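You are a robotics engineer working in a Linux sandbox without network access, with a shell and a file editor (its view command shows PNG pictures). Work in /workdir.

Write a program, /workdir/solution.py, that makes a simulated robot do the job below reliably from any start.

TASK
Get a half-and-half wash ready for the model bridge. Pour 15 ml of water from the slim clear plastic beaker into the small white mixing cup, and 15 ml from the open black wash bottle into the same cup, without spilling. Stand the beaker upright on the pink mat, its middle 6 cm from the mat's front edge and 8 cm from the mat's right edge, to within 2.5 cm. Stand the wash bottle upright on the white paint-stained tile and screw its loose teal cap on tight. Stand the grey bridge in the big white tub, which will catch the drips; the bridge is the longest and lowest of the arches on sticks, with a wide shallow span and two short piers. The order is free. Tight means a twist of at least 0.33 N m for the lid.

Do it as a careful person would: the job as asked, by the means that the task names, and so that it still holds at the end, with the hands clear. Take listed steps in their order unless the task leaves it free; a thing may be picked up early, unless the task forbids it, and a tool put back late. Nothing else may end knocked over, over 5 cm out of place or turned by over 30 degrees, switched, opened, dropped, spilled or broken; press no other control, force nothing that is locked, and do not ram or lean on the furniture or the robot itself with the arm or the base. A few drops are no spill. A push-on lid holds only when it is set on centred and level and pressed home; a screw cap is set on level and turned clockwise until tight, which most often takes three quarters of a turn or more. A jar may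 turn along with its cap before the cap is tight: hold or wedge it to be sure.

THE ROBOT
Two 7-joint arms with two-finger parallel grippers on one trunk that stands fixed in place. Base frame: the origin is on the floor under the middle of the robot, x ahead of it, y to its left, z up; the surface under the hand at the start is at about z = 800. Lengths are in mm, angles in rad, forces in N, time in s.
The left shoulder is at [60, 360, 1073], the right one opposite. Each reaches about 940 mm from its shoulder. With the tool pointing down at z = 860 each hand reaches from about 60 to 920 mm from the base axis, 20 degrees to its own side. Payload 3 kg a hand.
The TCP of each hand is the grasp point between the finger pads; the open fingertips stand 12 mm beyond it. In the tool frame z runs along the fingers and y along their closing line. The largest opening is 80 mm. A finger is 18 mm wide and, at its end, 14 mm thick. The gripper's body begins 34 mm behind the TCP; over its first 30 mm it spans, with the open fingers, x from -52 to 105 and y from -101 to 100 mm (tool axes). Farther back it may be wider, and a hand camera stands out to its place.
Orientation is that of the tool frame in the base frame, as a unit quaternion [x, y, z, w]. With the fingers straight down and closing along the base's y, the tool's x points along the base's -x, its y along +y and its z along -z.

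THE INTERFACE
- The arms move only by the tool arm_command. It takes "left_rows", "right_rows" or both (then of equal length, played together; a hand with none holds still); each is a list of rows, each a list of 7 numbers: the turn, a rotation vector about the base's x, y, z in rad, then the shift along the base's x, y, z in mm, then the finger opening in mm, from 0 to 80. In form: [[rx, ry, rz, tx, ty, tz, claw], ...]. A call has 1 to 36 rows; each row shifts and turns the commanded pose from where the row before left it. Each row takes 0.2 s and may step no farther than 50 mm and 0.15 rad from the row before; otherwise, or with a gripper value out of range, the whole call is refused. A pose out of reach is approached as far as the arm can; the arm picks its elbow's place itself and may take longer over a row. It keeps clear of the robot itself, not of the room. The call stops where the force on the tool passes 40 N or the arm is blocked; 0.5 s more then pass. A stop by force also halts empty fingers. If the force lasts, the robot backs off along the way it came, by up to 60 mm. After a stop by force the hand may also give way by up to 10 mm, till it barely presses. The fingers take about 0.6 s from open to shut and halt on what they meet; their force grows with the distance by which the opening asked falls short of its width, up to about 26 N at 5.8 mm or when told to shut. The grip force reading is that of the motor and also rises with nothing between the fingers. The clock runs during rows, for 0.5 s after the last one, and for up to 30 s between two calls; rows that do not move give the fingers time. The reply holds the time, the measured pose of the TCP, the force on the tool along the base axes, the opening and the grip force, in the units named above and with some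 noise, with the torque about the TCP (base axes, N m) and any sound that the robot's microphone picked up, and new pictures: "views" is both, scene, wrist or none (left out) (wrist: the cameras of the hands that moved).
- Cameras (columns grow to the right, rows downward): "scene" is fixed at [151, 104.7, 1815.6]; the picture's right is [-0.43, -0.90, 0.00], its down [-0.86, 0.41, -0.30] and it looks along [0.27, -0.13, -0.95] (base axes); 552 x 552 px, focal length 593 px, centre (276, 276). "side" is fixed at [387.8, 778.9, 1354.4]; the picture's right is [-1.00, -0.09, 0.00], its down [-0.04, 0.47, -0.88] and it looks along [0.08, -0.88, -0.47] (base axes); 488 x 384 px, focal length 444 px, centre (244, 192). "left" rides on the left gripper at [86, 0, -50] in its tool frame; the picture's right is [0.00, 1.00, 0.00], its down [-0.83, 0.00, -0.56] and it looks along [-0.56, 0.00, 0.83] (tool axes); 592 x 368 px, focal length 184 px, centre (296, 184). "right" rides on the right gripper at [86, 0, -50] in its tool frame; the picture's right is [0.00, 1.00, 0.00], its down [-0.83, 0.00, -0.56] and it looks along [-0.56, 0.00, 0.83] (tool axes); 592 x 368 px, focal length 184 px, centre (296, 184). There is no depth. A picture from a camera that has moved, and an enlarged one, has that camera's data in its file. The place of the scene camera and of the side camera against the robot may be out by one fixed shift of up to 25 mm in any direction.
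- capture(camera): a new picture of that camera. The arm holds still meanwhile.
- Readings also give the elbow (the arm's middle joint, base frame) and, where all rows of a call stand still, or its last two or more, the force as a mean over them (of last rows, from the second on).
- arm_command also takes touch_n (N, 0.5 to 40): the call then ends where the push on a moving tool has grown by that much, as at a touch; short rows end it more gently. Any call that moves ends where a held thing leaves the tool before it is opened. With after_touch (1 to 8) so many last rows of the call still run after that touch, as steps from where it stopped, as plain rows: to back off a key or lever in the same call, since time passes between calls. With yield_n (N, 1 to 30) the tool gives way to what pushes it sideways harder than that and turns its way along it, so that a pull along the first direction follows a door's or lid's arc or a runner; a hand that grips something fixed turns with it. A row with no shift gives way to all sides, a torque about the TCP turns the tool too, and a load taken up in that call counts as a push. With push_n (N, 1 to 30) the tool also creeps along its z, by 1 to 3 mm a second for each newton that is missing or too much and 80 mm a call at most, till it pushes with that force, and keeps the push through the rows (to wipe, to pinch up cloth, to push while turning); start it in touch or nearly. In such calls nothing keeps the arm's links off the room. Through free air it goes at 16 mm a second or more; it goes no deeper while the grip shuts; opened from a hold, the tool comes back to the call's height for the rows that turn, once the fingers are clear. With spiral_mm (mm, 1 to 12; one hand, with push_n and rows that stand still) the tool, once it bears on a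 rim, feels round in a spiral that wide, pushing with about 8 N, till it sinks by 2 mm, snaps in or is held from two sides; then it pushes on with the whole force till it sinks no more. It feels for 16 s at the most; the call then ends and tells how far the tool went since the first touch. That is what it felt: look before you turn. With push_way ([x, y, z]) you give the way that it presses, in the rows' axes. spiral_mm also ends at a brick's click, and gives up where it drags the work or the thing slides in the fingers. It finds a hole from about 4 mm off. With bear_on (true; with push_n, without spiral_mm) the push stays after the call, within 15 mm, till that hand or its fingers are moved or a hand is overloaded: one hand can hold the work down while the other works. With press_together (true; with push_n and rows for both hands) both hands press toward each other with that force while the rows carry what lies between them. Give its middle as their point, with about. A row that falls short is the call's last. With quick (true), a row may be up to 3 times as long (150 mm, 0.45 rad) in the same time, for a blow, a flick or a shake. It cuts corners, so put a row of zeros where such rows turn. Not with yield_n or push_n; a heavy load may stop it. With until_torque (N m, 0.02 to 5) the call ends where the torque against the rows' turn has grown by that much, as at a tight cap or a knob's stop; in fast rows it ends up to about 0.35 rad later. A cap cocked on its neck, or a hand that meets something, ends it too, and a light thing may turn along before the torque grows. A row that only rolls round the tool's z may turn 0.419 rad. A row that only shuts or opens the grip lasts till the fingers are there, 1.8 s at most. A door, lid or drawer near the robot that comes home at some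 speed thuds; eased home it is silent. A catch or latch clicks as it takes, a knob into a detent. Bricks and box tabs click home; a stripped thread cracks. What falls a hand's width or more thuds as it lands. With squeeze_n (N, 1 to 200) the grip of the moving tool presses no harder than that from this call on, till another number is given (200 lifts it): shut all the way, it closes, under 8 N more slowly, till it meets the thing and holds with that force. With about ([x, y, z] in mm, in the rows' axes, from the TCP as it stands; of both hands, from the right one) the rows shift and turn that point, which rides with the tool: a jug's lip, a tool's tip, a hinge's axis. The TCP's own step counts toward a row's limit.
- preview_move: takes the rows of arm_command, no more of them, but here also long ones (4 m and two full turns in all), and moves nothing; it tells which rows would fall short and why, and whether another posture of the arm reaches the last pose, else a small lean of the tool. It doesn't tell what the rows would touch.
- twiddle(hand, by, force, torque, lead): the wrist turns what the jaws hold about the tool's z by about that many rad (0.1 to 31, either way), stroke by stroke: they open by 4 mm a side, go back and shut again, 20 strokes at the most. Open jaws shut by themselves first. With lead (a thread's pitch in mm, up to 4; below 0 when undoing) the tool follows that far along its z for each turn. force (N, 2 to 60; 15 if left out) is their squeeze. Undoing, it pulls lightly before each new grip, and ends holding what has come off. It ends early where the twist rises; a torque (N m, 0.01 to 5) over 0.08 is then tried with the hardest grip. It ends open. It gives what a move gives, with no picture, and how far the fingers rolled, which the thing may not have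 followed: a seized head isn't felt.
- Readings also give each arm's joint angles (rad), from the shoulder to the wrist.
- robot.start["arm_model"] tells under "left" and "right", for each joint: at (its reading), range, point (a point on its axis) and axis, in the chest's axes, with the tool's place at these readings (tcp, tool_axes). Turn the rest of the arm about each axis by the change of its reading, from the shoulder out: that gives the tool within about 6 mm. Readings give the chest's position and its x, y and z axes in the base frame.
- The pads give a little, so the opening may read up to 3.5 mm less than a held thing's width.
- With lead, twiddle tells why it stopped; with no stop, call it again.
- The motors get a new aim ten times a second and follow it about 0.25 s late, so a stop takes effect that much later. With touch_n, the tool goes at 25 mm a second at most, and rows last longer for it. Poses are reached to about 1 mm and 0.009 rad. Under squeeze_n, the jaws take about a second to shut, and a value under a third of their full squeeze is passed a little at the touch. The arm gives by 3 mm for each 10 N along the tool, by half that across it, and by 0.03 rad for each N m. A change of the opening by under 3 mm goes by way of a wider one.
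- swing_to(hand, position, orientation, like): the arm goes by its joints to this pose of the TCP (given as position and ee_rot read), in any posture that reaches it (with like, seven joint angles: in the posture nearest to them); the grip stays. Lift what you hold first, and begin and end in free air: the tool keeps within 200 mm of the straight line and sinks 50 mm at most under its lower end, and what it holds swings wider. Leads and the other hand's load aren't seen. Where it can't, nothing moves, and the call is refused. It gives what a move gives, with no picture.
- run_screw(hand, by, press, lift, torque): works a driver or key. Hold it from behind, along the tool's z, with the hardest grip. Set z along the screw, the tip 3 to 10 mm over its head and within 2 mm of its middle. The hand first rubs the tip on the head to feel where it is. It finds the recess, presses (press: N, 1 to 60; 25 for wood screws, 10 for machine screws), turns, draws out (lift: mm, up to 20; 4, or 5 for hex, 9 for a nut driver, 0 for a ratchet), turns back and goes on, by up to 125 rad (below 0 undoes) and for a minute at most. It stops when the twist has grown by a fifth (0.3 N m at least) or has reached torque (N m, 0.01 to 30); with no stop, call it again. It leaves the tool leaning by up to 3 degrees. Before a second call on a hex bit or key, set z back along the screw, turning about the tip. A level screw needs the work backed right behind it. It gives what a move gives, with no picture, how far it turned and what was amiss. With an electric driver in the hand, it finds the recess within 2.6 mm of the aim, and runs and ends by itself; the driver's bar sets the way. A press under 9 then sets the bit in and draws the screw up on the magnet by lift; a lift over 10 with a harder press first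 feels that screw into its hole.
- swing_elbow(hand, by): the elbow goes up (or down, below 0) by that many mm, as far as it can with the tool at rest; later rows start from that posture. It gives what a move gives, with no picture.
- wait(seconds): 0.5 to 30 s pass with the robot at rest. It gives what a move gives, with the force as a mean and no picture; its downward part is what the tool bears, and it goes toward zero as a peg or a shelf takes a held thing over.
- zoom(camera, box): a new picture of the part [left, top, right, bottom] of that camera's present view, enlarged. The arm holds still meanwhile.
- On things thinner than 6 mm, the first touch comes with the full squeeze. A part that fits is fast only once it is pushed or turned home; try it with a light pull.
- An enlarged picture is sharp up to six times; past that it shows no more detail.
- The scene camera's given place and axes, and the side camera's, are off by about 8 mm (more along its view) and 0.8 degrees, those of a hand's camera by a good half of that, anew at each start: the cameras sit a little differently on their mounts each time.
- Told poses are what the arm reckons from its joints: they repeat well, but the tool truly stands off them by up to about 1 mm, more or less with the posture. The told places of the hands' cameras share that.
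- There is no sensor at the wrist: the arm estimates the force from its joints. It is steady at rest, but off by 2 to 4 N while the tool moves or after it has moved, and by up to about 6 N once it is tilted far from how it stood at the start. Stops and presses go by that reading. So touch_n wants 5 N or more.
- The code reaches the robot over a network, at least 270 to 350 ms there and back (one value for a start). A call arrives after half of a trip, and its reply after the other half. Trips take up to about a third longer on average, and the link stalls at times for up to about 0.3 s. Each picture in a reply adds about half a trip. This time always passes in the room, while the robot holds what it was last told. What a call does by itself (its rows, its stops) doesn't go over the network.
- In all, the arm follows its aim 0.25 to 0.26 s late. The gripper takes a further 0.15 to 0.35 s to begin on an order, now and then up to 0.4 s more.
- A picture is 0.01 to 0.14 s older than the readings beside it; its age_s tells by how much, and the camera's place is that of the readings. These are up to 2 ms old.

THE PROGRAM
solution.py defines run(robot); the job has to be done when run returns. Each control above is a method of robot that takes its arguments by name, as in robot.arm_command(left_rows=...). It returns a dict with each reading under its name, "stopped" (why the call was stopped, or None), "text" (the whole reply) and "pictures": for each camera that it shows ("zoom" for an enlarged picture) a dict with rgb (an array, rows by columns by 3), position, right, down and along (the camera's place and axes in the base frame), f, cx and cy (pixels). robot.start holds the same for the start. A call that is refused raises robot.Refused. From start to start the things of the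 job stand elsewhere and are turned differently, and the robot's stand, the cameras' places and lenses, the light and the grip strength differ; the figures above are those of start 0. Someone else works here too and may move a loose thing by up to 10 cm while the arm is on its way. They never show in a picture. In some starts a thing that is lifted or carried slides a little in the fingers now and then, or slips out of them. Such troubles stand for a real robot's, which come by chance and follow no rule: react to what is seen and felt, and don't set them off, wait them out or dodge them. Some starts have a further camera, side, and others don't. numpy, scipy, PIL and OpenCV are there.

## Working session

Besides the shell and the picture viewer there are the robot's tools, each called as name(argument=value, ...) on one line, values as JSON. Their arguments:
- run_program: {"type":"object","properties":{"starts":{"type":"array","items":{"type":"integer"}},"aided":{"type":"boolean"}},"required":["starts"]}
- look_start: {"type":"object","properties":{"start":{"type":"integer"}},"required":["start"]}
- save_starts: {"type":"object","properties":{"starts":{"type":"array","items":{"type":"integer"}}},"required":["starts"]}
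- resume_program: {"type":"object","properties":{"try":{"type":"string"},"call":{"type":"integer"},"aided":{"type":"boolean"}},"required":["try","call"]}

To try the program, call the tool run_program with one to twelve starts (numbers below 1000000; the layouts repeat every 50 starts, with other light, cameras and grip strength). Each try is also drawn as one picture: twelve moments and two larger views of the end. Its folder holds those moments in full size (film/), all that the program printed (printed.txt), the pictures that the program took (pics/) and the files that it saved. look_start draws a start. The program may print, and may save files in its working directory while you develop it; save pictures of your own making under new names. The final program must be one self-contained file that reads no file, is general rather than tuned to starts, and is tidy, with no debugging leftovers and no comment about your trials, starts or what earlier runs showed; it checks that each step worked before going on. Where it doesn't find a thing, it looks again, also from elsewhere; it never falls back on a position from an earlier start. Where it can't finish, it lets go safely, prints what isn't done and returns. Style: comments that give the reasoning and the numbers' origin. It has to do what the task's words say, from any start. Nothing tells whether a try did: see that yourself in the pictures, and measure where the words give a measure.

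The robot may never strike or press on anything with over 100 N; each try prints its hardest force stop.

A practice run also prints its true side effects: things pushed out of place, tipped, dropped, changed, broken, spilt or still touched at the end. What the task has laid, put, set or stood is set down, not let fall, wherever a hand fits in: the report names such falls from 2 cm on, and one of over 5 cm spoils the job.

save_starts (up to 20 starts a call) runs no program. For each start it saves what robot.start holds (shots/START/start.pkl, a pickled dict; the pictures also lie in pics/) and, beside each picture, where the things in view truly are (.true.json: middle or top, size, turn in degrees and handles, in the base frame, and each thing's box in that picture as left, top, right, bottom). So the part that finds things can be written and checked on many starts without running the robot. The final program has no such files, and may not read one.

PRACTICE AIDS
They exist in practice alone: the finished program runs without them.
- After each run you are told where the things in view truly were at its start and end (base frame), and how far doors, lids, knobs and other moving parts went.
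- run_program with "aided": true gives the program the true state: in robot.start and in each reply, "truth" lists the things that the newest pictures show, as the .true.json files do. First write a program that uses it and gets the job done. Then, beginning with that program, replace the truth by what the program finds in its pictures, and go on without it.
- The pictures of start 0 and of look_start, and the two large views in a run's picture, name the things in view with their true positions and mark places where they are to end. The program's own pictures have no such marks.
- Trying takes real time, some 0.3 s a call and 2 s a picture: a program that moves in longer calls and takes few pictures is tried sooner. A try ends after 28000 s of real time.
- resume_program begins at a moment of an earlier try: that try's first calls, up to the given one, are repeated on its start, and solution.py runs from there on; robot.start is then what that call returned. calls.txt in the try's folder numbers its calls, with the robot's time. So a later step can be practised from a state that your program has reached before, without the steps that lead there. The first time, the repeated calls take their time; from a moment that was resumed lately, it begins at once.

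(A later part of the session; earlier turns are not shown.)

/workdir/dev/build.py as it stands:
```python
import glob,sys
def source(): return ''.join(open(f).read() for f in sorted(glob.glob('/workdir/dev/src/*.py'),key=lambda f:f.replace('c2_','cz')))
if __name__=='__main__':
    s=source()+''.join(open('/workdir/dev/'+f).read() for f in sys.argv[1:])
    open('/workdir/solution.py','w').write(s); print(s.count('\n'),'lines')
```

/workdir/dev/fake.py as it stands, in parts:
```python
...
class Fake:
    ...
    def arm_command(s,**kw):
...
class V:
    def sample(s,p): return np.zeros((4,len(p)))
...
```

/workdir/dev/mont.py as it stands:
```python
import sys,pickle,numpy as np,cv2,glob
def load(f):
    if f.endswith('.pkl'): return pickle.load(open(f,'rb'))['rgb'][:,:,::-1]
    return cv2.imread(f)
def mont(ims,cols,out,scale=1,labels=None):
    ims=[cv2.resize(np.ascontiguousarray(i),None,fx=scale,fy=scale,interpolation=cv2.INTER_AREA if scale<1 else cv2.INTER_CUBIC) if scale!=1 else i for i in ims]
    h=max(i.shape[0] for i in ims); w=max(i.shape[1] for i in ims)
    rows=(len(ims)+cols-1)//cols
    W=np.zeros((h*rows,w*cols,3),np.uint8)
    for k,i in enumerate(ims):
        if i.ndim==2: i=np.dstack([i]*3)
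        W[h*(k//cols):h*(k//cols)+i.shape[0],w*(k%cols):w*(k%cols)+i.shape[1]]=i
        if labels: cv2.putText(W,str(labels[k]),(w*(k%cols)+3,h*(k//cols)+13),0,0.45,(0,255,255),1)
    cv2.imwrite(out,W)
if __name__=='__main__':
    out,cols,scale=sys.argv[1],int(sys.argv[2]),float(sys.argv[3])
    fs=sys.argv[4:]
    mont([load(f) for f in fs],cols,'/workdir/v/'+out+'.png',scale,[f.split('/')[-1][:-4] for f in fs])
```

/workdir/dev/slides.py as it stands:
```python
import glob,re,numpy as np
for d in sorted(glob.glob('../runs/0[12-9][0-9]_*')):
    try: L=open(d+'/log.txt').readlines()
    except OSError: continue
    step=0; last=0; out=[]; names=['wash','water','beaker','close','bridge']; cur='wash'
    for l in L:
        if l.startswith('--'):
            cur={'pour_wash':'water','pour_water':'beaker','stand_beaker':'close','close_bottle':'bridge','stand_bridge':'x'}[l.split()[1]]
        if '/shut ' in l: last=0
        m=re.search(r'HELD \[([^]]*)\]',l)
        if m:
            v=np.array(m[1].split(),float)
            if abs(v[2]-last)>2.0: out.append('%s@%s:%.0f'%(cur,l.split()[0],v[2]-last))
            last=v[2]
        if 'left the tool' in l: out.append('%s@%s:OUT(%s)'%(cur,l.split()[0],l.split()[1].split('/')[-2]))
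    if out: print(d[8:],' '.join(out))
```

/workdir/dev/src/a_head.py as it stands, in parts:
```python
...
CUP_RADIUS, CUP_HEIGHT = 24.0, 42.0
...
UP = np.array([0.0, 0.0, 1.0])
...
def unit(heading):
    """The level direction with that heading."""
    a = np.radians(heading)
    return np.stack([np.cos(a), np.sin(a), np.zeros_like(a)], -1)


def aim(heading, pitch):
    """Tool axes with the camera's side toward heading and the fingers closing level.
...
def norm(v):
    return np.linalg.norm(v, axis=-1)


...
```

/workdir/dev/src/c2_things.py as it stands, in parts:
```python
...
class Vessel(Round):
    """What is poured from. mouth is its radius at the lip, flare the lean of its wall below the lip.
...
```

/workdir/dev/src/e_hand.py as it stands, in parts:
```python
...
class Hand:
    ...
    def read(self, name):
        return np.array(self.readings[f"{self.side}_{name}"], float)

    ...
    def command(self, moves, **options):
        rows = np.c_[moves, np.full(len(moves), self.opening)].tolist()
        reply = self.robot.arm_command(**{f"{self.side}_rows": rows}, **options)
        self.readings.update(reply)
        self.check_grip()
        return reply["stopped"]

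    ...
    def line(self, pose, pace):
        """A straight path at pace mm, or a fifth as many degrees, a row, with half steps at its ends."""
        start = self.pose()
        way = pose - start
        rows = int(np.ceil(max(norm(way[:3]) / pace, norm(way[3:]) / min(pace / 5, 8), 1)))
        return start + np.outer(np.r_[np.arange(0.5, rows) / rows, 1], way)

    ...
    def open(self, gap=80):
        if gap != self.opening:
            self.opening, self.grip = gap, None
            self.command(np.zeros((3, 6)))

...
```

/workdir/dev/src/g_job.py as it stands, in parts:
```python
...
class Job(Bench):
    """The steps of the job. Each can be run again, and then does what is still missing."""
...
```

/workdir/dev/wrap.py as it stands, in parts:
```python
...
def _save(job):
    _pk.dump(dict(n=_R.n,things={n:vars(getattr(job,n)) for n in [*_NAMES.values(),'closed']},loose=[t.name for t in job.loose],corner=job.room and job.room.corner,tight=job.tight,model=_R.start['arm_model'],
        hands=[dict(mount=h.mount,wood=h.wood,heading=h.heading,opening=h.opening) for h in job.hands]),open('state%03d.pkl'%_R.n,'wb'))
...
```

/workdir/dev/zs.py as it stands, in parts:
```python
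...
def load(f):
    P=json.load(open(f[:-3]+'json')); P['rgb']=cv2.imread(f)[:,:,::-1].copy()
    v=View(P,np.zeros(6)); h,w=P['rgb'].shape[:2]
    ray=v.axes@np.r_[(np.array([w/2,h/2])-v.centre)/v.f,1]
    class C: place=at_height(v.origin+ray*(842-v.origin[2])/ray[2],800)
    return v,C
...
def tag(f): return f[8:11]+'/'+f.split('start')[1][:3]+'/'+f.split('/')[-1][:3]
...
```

View /workdir/v/p.png

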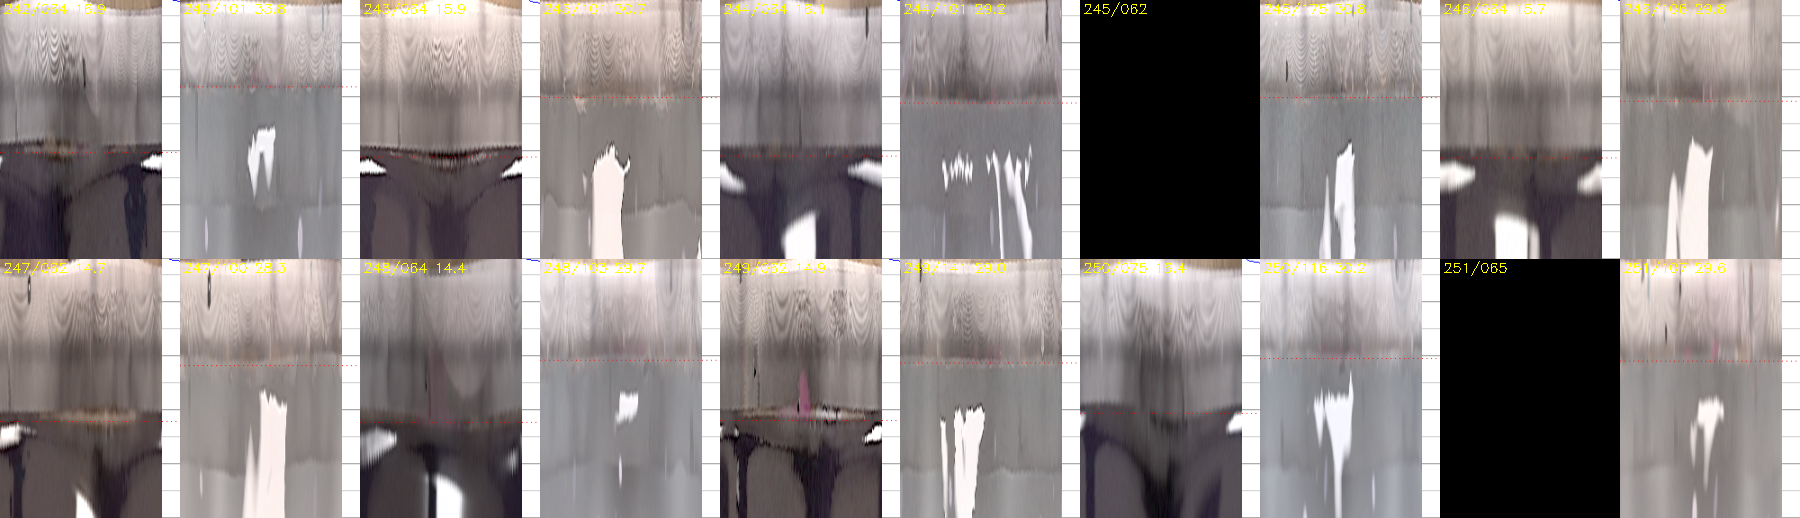

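View /workdir/runs/050_start246/film.png

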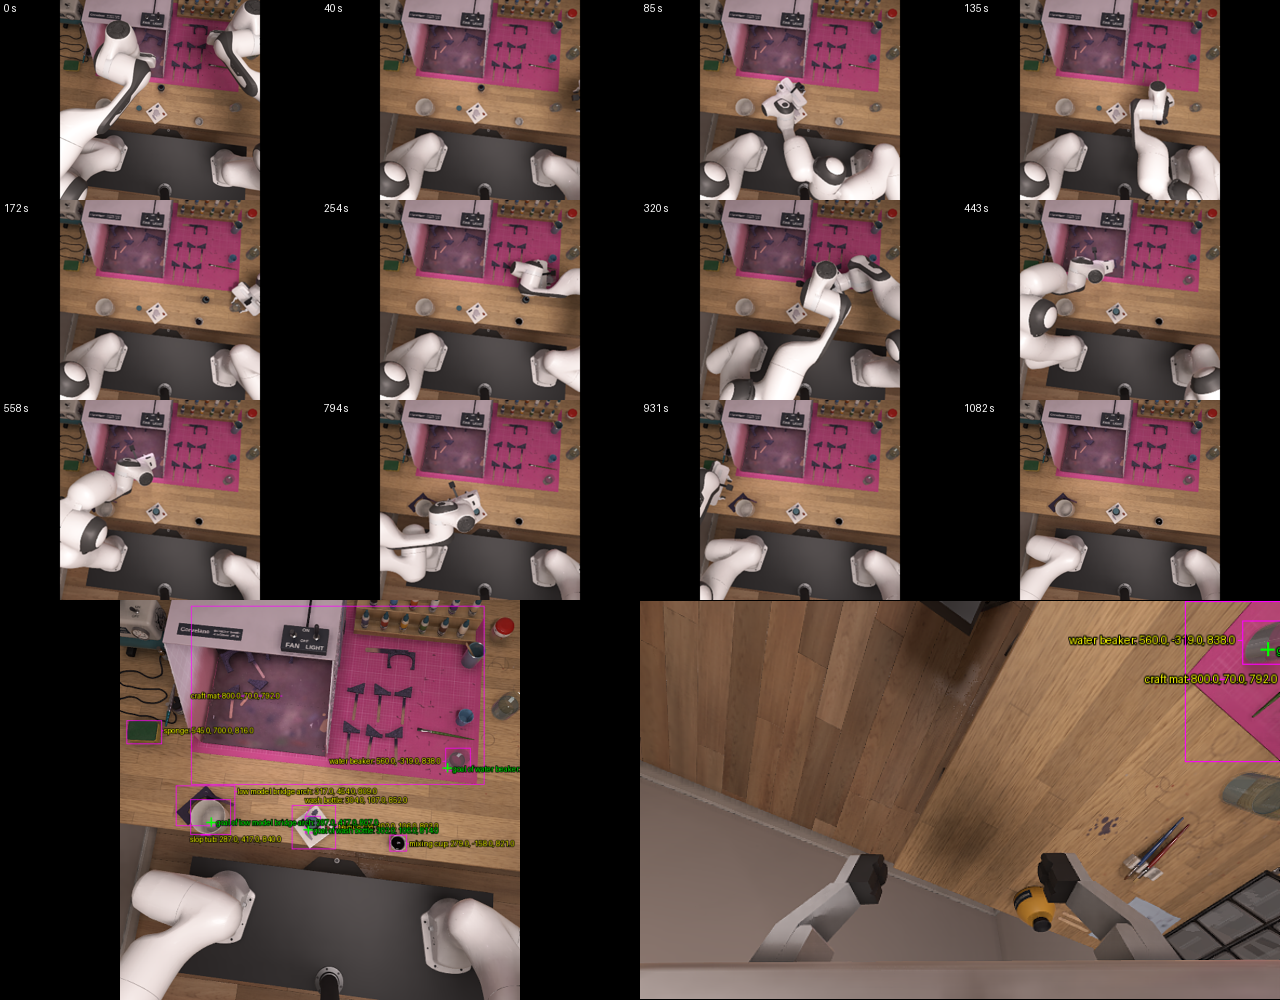

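```bash
cd /workdir/dev; ls /workdir/runs/050_start246/pics | grep png | awk -F_ '$1>=200 && $1<=240' | tr '\n' ' '; cat > sh3.py <<'EOF'
from zs import *
d='../runs/'+sys.argv[1]
caps=[int(l.split()[0]) for l in open(d+'/calls.txt') if l.split()[-1] in('capture','zoom')]
F=[f for f in sorted(glob.glob(d+'/pics/*.png')) if not f.split('/')[-1].startswith('000')]
print(len(caps),len(F))
sel=[(c,f) for c,f in zip(caps,F) if int(sys.argv[2])<=c<=int(sys.argv[3])]
for c,f in sel: P=json.load(open(f[:-3]+'json')); print(c,f[-13:],np.round(P['position']),np.round(P['along'],2))
mont([cv2.imread(f) for c,f in sel]+[cv2.imread(f) for f in sys.argv[4:]],3,'../v/p.png',1,[str(c) for c,f in sel]+[tag(f) for f in sys.argv[4:]])
EOF
python3 sh3.py 050_start246 169 184 ../runs/050_start245/pics/062_zoom.png ../runs/050_start251/pics/065_zoom.png
```

```text
201_left.png 206_left.png 208_left.png 214_left.png 220_left.png 222_left.png 224_left.png 227_left.png 231_right.png 233_right.png 235_right.png 237_right.png 111 111
170 /206_left.png [602. 251. 960.] [-0.06  0.24 -0.97]
172 /208_left.png [614. 205. 934.] [-0.07  0.24 -0.97]
177 /214_left.png [ 396.  494. 1032.] [ 0.13 -0.21 -0.97]
183 /220_left.png [ 284.  121. 1165.] [ 0.41 -0.01 -0.91]
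```

View /workdir/v/p.png

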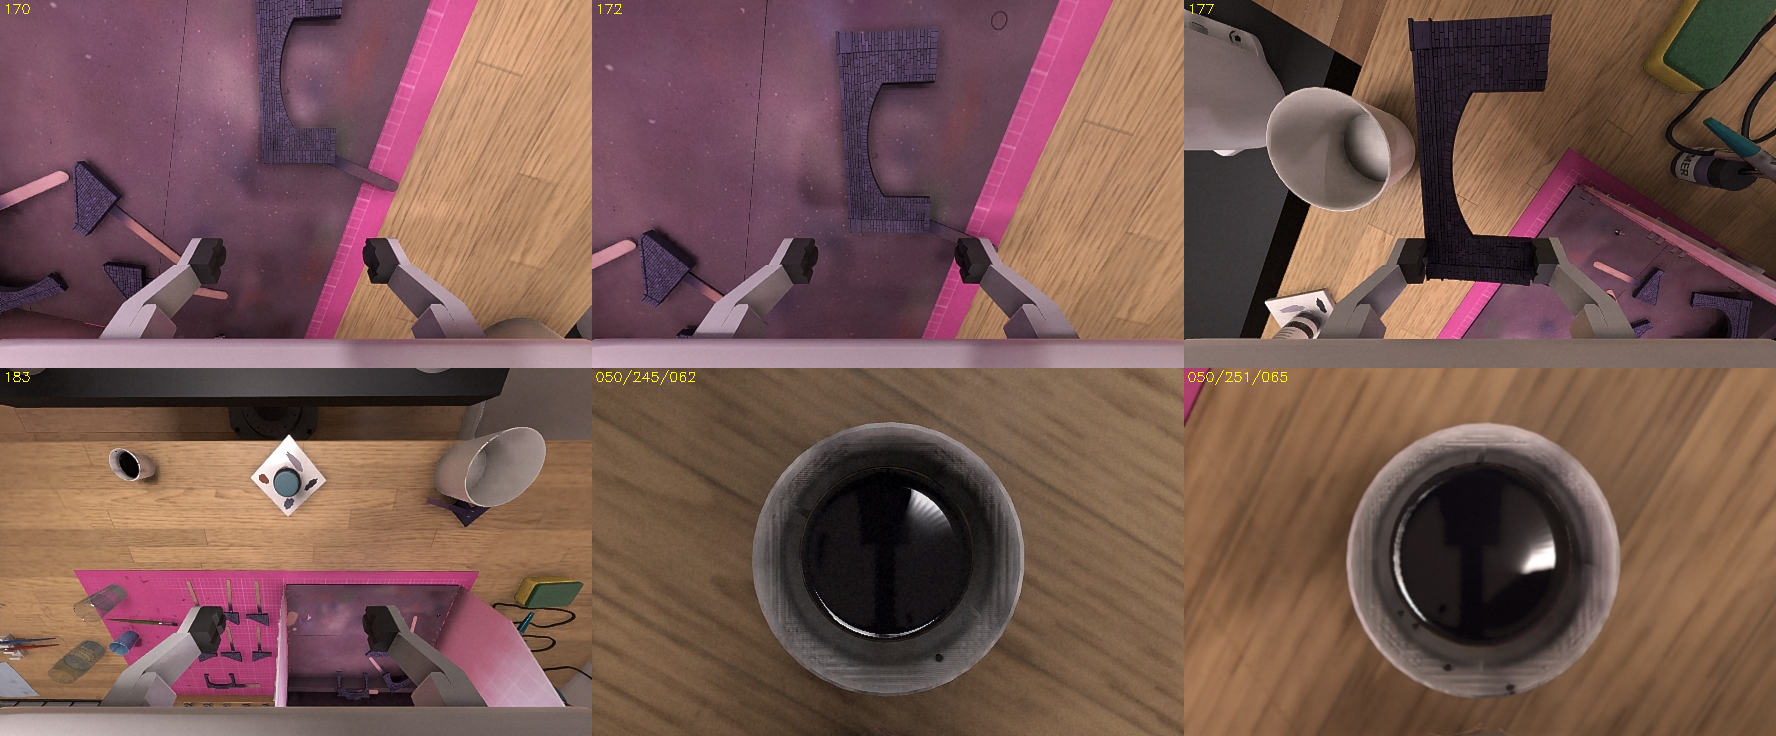

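```bash
cd /workdir/dev; cat > dbg.py <<'EOF'
from zs import *
np.set_printoptions(precision=2,suppress=True,linewidth=220)
for f in ('../runs/050_start245/pics/062_zoom.png','../runs/050_start251/pics/065_zoom.png'):
    view,cup=load(f)
    ways, radii, middle = unit(np.arange(0, 360, 5)), np.arange(21, 28, 0.1), cup.place + CUP_HEIGHT * UP
    blue = view.sample(middle + radii[:, None, None] * ways)[1]
    steps = blue[:-12] - blue[12:]
    weights = np.maximum(steps - 0.6 * steps.max(0), 1e-9)
    edge = ways[:, :2] * (radii[6:-6] @ weights / weights.sum(0))[:, None]
    print(norm(edge)[::6],steps.max(0)[::6])
    circle = [0, 0, CUP_RADIUS]
    for scale in (2, 0.2):
        fit = least_squares(lambda c: norm(edge - c[:2]) - c[2], circle, loss="cauchy", f_scale=scale)
        circle = fit.x; print(circle,fit.status,fit.nfev,np.abs(fit.fun).max())
EOF
python3 dbg.py; python3 sh3.py 050_start246 201 216; sed -n '/^class Thing/,$p' src/c_things.py
```

```text
[25.39 25.55 24.02 27.28 26.59 25.28 24.31 24.18 24.45 25.29 26.68 27.29] [0.03 0.05 0.04 0.2  0.43 0.42 0.36 0.38 0.42 0.43 0.41 0.14]
[ 0.42  0.1  25.27] 2 6 4.004312531330903
[ 0.68  0.05 24.95] 2 9 3.931180709812274
[27.15 21.68 22.55 23.58 24.05 24.02 23.23 22.18 21.61 24.36 24.18 24.44] [0.03 0.48 0.5  0.45 0.41 0.41 0.4  0.43 0.22 0.01 0.01 0.03]
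[ 0.32 -0.26 23.62] 2 6 3.3149169915922805
[-0.35 -0.36 23.94] 2 22 3.6453866824941343
111 111
202 /241_left.png [ 541.  288. 1070.] [ 0.38  0.22 -0.9 ]
204 /244_left.png [ 613.  271. 1027.] [ 0.16  0.09 -0.98]
206 /246_left.png [ 388.  220. 1121.] [ 0.01  0.   -1.  ]
210 /251_left.png [ 284.  260. 1165.] [ 0.41  0.   -0.91]
212 /253_left.png [ 388.  388. 1111.] [ 0.06 -0.32 -0.94]
214 /255_left.png [ 350.  410. 1119.] [ 0.04  0.21 -0.98]
216 /257_left.png [ 287.  513. 1168.] [ 0.37 -0.06 -0.93]
class Thing:
    """A thing of known shape and colour; place is the middle of its foot, once it is found.

    blue and dark are the ranges of its top's blueness and of how much darker that is than what
    lies around it. step is the change of blueness to expect across its outline; for some things
    a change of lightness by shade does as well.
    """

    yaws = np.zeros(1)

    def __init__(self, name, radius, height, blue, dark, step, shade=None):
        self.name, self.radius, self.height = name, radius, height
        self.blue, self.dark, self.step, self.shade = blue, dark, step, shade
        self.place, self.yaw, self.seen, self.spilt = None, 0.0, False, False

    def columns(self):
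        """Upright cylinders (middle of the top, radius) that cover the thing."""
        return [(self.place + self.height * UP, self.radius)]

    def contrast(self, lighter, bluer):
        """How much a step from outside to inside looks like the thing's outline; 1 is as expected."""
        return np.maximum(bluer / self.step, np.abs(lighter) / self.shade if self.shade else -1)

    def match(self, views, places, yaws, reach, limit=1.0):
        """How well the thing would explain the pictures (0 to 1) at each of these poses.

        The step is taken between points that lie reach (pixels, mm at least) to either side of the outline.
        """
        total, count = np.zeros((2, len(places)))
        for view in views:
            points, normals, weights, face = self.outline(view.origin, places, yaws)
            across = normals * np.maximum(reach[0] * norm(points - view.origin) / view.f, reach[1])[..., None]
            inside, outside = view.sample(points - across), view.sample(points + across)
            seen = weights * inside[3] * outside[3]
            share = seen / (seen.sum(1, keepdims=True) + 1e-6)
            edge = (share * np.clip(self.contrast(*(inside - outside)[:2]), -0.3, limit)).sum(1)
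            light, blue, _, free = view.sample(face)
            dark = (share * outside[0]).sum(1, keepdims=True) - light
            fits = ramp(np.abs(blue - np.clip(blue, *self.blue)), 0.08, 0)
            fits *= ramp(np.abs(dark - np.clip(dark, *self.dark)), 0.25, 0)
            trust = ramp(seen.sum(1) / weights.sum(1), 0.55, 0.85)
            total += trust * edge * (fits * free).sum(1) / (free.sum(1) + 1e-6)
            count += trust
        return total / np.maximum(count, min(len(views), 2))

    def search(self, views, places):
        """The best of these places, refined, with its yaw and its match."""
        _, blue, _, free = np.stack([v.sample(places[:, None] + self.core) for v in views], 1)
        places = places[((blue > self.blue[0] - 0.1) * free).sum((0, 2)) > 0.65 * free.sum((0, 2))]
        if not len(places):
            return None, 0.0, 0.0
        scores = np.array([self.match(views, places, np.full(len(places), yaw), COARSE) for yaw in self.yaws])
        k, i = np.unravel_index(scores.argmax(), scores.shape)
        place, yaw = places[i], self.yaws[k]
        for pitch, reach in ((1.8, (2.0, 2.0)), (0.7, (1.2, 0.8)), (0.2, (1.0, 0.4))):
            span = pitch * np.arange(-3, 4)
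            turns = yaw + (span if len(self.yaws) > 1 else self.yaws)
            near = np.tile(place + grid(span, span, 0).reshape(-1, 3), (len(turns), 1))
            turns = np.repeat(turns, len(span) ** 2)
            best = self.match(views, near, turns, reach, 1.5).argmax()
            place, yaw = near[best], turns[best]
        return place, yaw, self.match(views, place[None], np.array([yaw]), COARSE)[0]


class Round(Thing):
    """A round thing. What shows of it clearly is a cone between two rings (radius, height)."""

    def __init__(self, name, radius, height, low, high, **colour):
        super().__init__(name, radius, height, **colour)
        self.low, self.high = low, high
        levels = np.linspace(min(15, height / 2), max(height - 14, height / 2), 4)
        self.spheres = np.array([(0, 0, z, radius + 3) for z in levels])        # they cover it while it is carried
        self.core = 0.6 * high[0] * unit(np.arange(0, 360, 45)) + high[1] * UP

    def outline(self, eye, places, yaws):
        """The far part of the upper ring, the near part of the lower and the two sides between."""
        (r0, z0), (r1, z1) = self.low, self.high
        away = places + z0 * UP - eye
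        level = np.hypot(away[:, :1], away[:, 1:2]) + 1e-6
        graze = np.arccos(np.clip(((r1 - r0) / (z1 - z0) * away[:, 2:] - r0) / level, -1, 1))
        ring = np.tile(np.linspace(-np.pi, np.pi, 36, endpoint=False), (len(places), 1))
        side, one = np.tile(np.linspace(0.1, 0.9, 6), (len(places), 1)), np.ones(6)
        angle = np.hstack([ring, graze * one, -graze * one]) + np.arctan2(away[:, 1:2], away[:, :1])
        rise = np.hstack([np.abs(ring) <= graze, side, side])[..., None]
        normals = unit(np.degrees(angle))
        points = places[:, None] + normals * (r0 + rise * (r1 - r0)) + (z0 + rise * (z1 - z0)) * UP
        length = np.sin(graze) * level / norm(away)[:, None] * (z1 - z0) / r1 * one
        return points, normals, np.hstack([np.ones_like(ring), length, length]), places[:, None] + self.core


class Flat(Thing):
    """A thing that lies flat, given by its corners about a point well inside it."""

    def __init__(self, name, corners, height, yaws, **colour):
        super().__init__(name, norm(np.array(corners, float)).max(), height, **colour)
        corners, points, normals = np.array([at_height(c, 0) for c in corners]), [], []
        sense = np.sign(np.cross(corners, np.roll(corners, -1, 0))[:, 2].sum())
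        for a, b in zip(corners, np.roll(corners, -1, 0)):
            n = max(1, int(norm(b - a) / 9))
            points += [a + (b - a) * (k + 0.5) / n for k in range(n)]
            normals += [sense * np.cross(b - a, UP) / norm(b - a)] * n
        self.yaws, self.points, self.normals = yaws, np.array(points), np.array(normals)
        self.core = (norm(self.points).min() - 6) * unit(np.arange(0, 360, 45)) + height * UP

    def outline(self, eye, places, yaws):
        """The upper edge of the sides that face away, the middle of those that face the camera."""
        axes = np.stack([unit(yaws), unit(yaws + 90)], 1)
        top = places[:, None] + self.points[:, :2] @ axes + self.height * UP
        normals = self.normals[:, :2] @ axes
        facing = ((top - eye) * normals).sum(-1, keepdims=True) < 0
        return top - facing * self.height / 2 * UP, normals, np.ones(top.shape[:2]), top - 6 * normals
```

View /workdir/v/p.png

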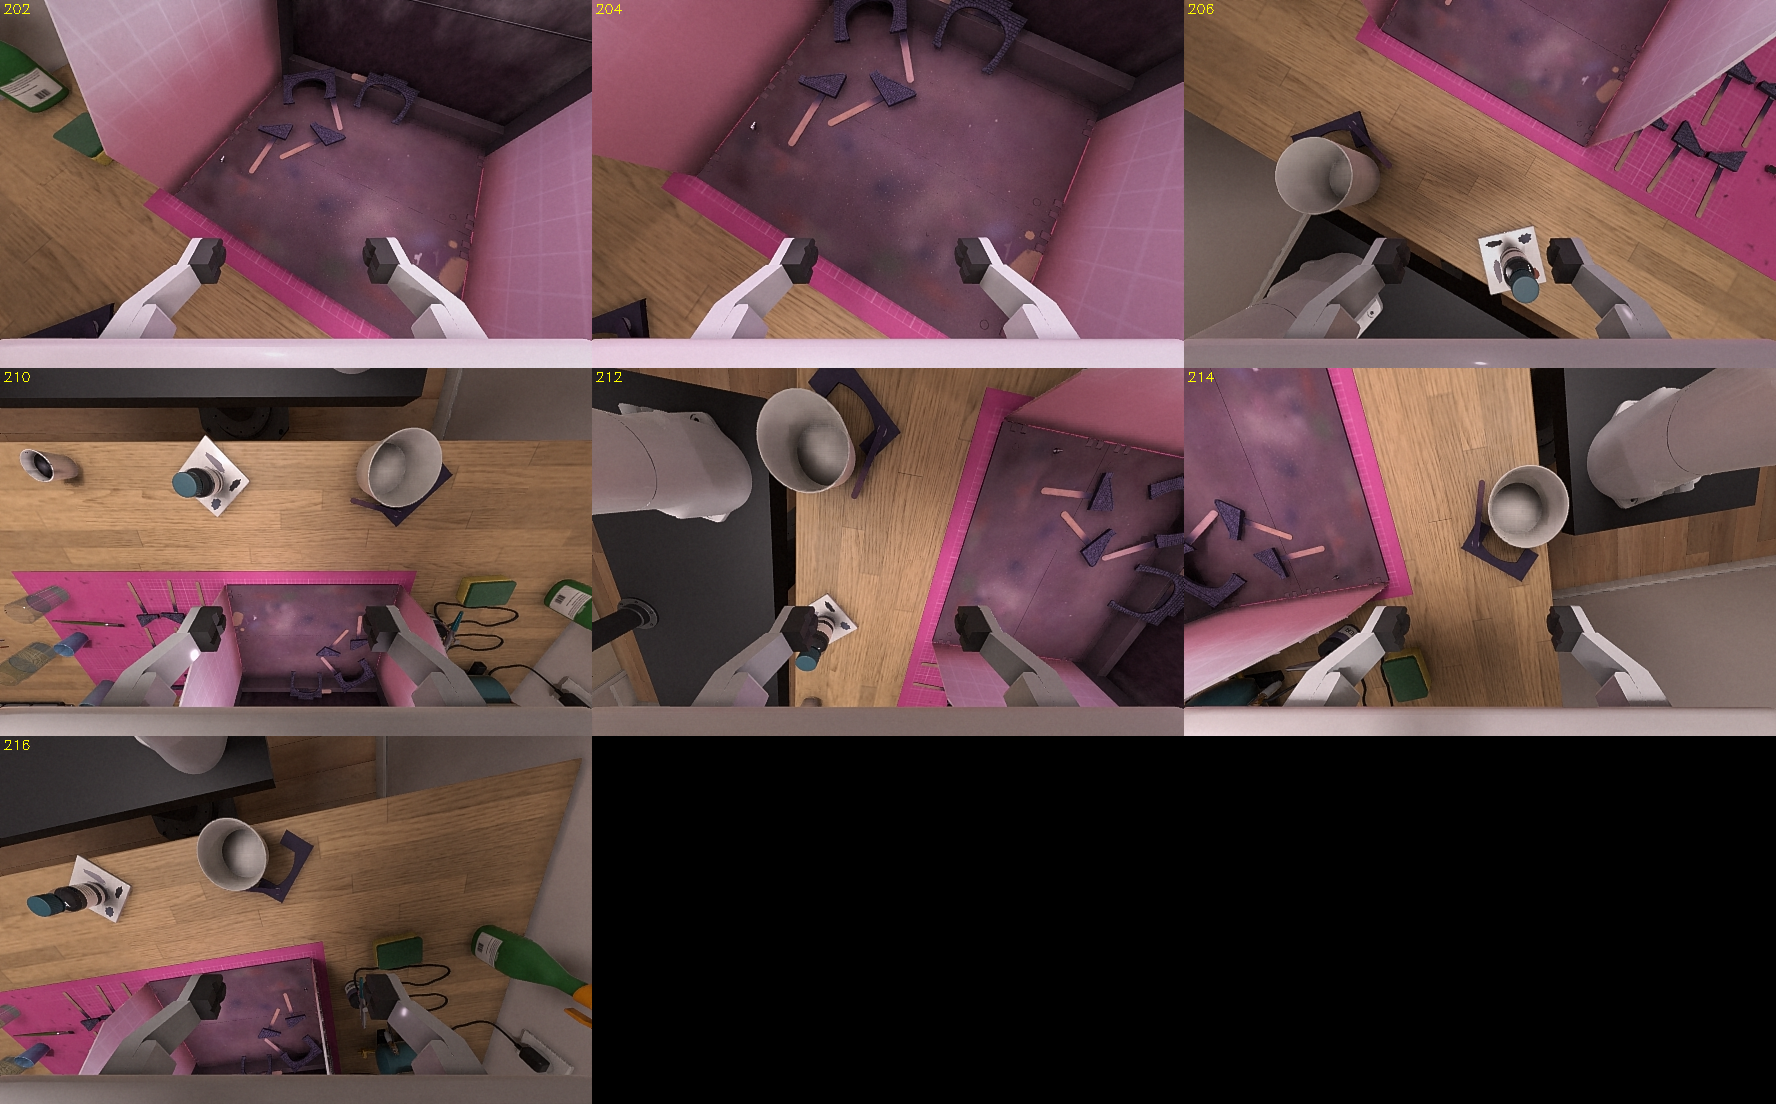

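```bash
cd /workdir/runs; for f in 050_start245/pics/*zoom.json 050_start251/pics/0[0-9][0-9]_zoom.json; do python3 - $f <<'EOF'
import json,sys,cv2,numpy as np
f=sys.argv[1]; P=json.load(open(f)); print(f[9:12],f[-13:],{k:(np.round(v,2).tolist() if not isinstance(v,str) else v) for k,v in P.items() if k not in('right','down')},cv2.imread(f[:-4]+'png').shape)
EOF
done
```

```text
245 056_zoom.json {'position': [403.4, -128.3, 949.3], 'along': [0.18, 0.11, -0.98], 'f': 545.1, 'cx': 288.6, 'cy': 273.0, 'age_s': 0.02} (368, 592, 3)
245 062_zoom.json {'position': [403.0, -128.4, 948.9], 'along': [0.18, 0.1, -0.98], 'f': 540.7, 'cx': 282.8, 'cy': 267.9, 'age_s': 0.03} (368, 592, 3)
245 171_zoom.json {'position': [411.4, -129.0, 963.1], 'along': [-0.0, -0.04, -1.0], 'f': 625.8, 'cx': 279.0, 'cy': 241.9, 'age_s': 0.02} (368, 592, 3)
245 175_zoom.json {'position': [412.0, -128.7, 963.3], 'along': [-0.0, -0.04, -1.0], 'f': 625.8, 'cx': 280.7, 'cy': 241.9, 'age_s': 0.04} (368, 592, 3)
251 059_zoom.json {'position': [432.2, -171.7, 949.8], 'along': [-0.11, 0.18, -0.98], 'f': 675.9, 'cx': 297.8, 'cy': 294.4, 'age_s': 0.03} (368, 592, 3)
251 065_zoom.json {'position': [433.7, -171.0, 949.5], 'along': [-0.11, 0.18, -0.98], 'f': 669.2, 'cx': 288.7, 'cy': 291.5, 'age_s': 0.06} (368, 592, 3)
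251 097_zoom.json {'position': [432.1, -167.6, 963.8], 'along': [0.02, -0.04, -1.0], 'f': 759.4, 'cx': 293.9, 'cy': 264.6, 'age_s': 0.03} (368, 592, 3)
```

```bash
cd /workdir/dev; python3 slides.py | grep OUT | cut -c1-150; echo; grep -l "" ../runs/0[12-9][0-9]_*/printed.txt | wc -l; cat ../runs/0[2-9][0-9]_*/printed.txt | grep -o "Trouble:.*\|Not done.*" | sort | uniq -c | sort -rn | head -40
```

```text
016_start152 close@117:OUT(tighten) bridge@204:-4 bridge@206:-5
021_start175 close@126:OUT(recover)
021_start177 close@121:-2 bridge@174:OUT(take) bridge@216:-4
021_start178 close@120:OUT(tighten)
025_start177 wash@34:OUT(take) close@127:-2
025_start198 close@108:-5 close@116:-22 bridge@208:OUT(set_down)
035_start209 water@62:OUT(pour)
035_start211 close@134:-4 bridge@247:OUT(take)
037_start209 wash@53:-27 wash@54:OUT(_run)
039_start209 wash@53:OUT(lift_off)
047_start235 wash@35:OUT(take)
048_start240 water@65:OUT(lift_off)

146
      9 Trouble: the cap has slid in the fingers
      8 Trouble: the right hand met something on its way
      8 Trouble: the capped bottle is not in sight
      8 Trouble: the beaker has slipped out of the fingers
      8 Not done: cap the bottle and stand it on the tile
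      7 Trouble: the bridge has slipped out of the fingers
      7 Trouble: the beaker is not in sight
      6 Trouble: the bottle is not in sight
      5 Trouble: the bridge is not in sight
      5 Trouble: the beaker is not between the fingers
      5 Not done: stand the bridge in the tub
      3 Trouble: it found no way there; nothing moved
      3 Not done: stand the beaker on the mat
      3 Not done: pour 15 ml of water
      2 Trouble: the left hand did not get where it was sent
      2 Trouble: the capped bottle is not where it was
      2 Trouble: the capped bottle is not between the fingers
      2 Trouble: the bottle has slipped out of the fingers
      2 Trouble: the bottle has slipped in the fingers
      2 Trouble: something was moved while a hand reached for the capped bottle
      1 Trouble: there is no room to handle the capped bottle
      1 Trouble: the tub is not where it was
      1 Trouble: the tub is not in sight
      1 Trouble: the tile is not where it was
      1 Trouble: the cup is not where it was
      1 Trouble: the cap is not in sight
      1 Trouble: the cap does not sink over the bottle's neck
      1 Trouble: the cap did not take the thread
      1 Trouble: the bridge is not between the fingers
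      1 Trouble: the bottle is not on the tile
      1 Trouble: something was moved while a hand reached for the cap
      1 Trouble: something was moved while a hand reached for the beaker
      1 Trouble: only 13 ml came out of the beaker
      1 Trouble: no hand has room for the next moves
      1 Not done: pour 15 ml from the wash bottle
```

```bash
cd /workdir/dev; cat > t_drop.py <<'EOF'
SKIP=('pour_wash','pour_water','close_bottle','stand_beaker')
Vessel.done=lambda s:True
_go=Hand.go; _N=[0]
def _g(self,*stops,pace=40):
    if _sys._getframe(1).f_code.co_name=='stand_bridge' and self.grip and _N[0]<9:
        u=(self.robot.start['left_position'][0]*7.3)%1*1.7+.2-_N[0]; _N[0]+=1
        if u<1:
            _N[0]=9; path=self.line(stops[0],pace); k=max(int(u*len(path)),1); path=path[:k+3]
            axes=np.vstack([self.axes()[None],aim(path[:,3],path[:,4])])
            rows=np.c_[Rotation.from_matrix(axes[1:]@axes[:-1].transpose(0,2,1)).as_rotvec(),np.diff(np.vstack([self.read('position'),path[:,:3]]),axis=0),np.where(np.arange(len(path))>=k-1,60,0)]
            self.readings.update(self.robot.arm_command(**{self.side+'_rows':rows.tolist()})); print('drop at %.2f'%u)
            self.heading=path[-1,3]; self.command(np.zeros((4,6)))
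    _go(self,*stops,pace=pace)
Hand.go=_g
_fb=Job.find_bridge
class _Done(BaseException): pass
def _f(self):
    try: _fb(self)
    finally:
        if _N[0]==9: _save(self); raise _Done()
Job.find_bridge=_f
_run2=run
def run(robot):
    try: _run2(robot)
    except _Done: pass
EOF
python3 build.py wrap.py t_drop.py; cat mkstate.py 2>/dev/null | head -12; ls *.py | tr '\n' ' '
```

```text
1829 lines
import sys,base64
# mkstate.py run stateNNN n  -> t_state.py
b=base64.b64encode(open('../runs/%s/state%s.pkl'%(sys.argv[1],sys.argv[2]),'rb').read()).decode()
open('t_state.py','w').write('\nimport base64\nSTATE=_pk.loads(base64.b64decode("%s")); STATE["n"]=%s\n'%(b,sys.argv[3]))
base.py build.py cal.py cal2.py capy.py crop.py cups.py dbg.py dips.py dips2.py e1.py e10.py e11.py e12.py e2.py e3.py e4.py e5.py e6.py e7.py e8.py e9.py ed.py ev.py ev2.py ev3.py ev4.py ev5.py ev6.py ev7.py evh.py evh2.py evh3.py evh4.py f2.py fake.py fal.py fin.py final_v1.py final_v2.py final_v3.py g2.py gb.py geo.py gg.py gt.py held.py held2.py held3.py held4.py held5.py k2.py kin.py lv.py mkheld.py mkpol.py mkstate.py mkstates.py mont.py p1.py p2.py p3.py pc.py pn.py pol.py prof.py prof2.py prof3.py ps.py pv.py pz.py r225.py s1.py s10.py s11.py s12.py s13.py s2.py s3.py s4.py s5.py s6.py s7.py s8.py s9.py sag2.py sag3.py sag4.py sh1.py sh2.py sh3.py showpol.py showpol2.py slides.py sol_016.py st.py t1.py t2.py t3.py t_drop.py t_dump.py t_fallen.py t_gauge.py t_model.py t_seat.py t_skip.py t_slid.py t_spill.py t_state.py t_wait.py t_water.py tab.py tab2.py taps.py tb.py tw.py uw.py wrap.py x_common.py zl.py zs.py zz.py 
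```

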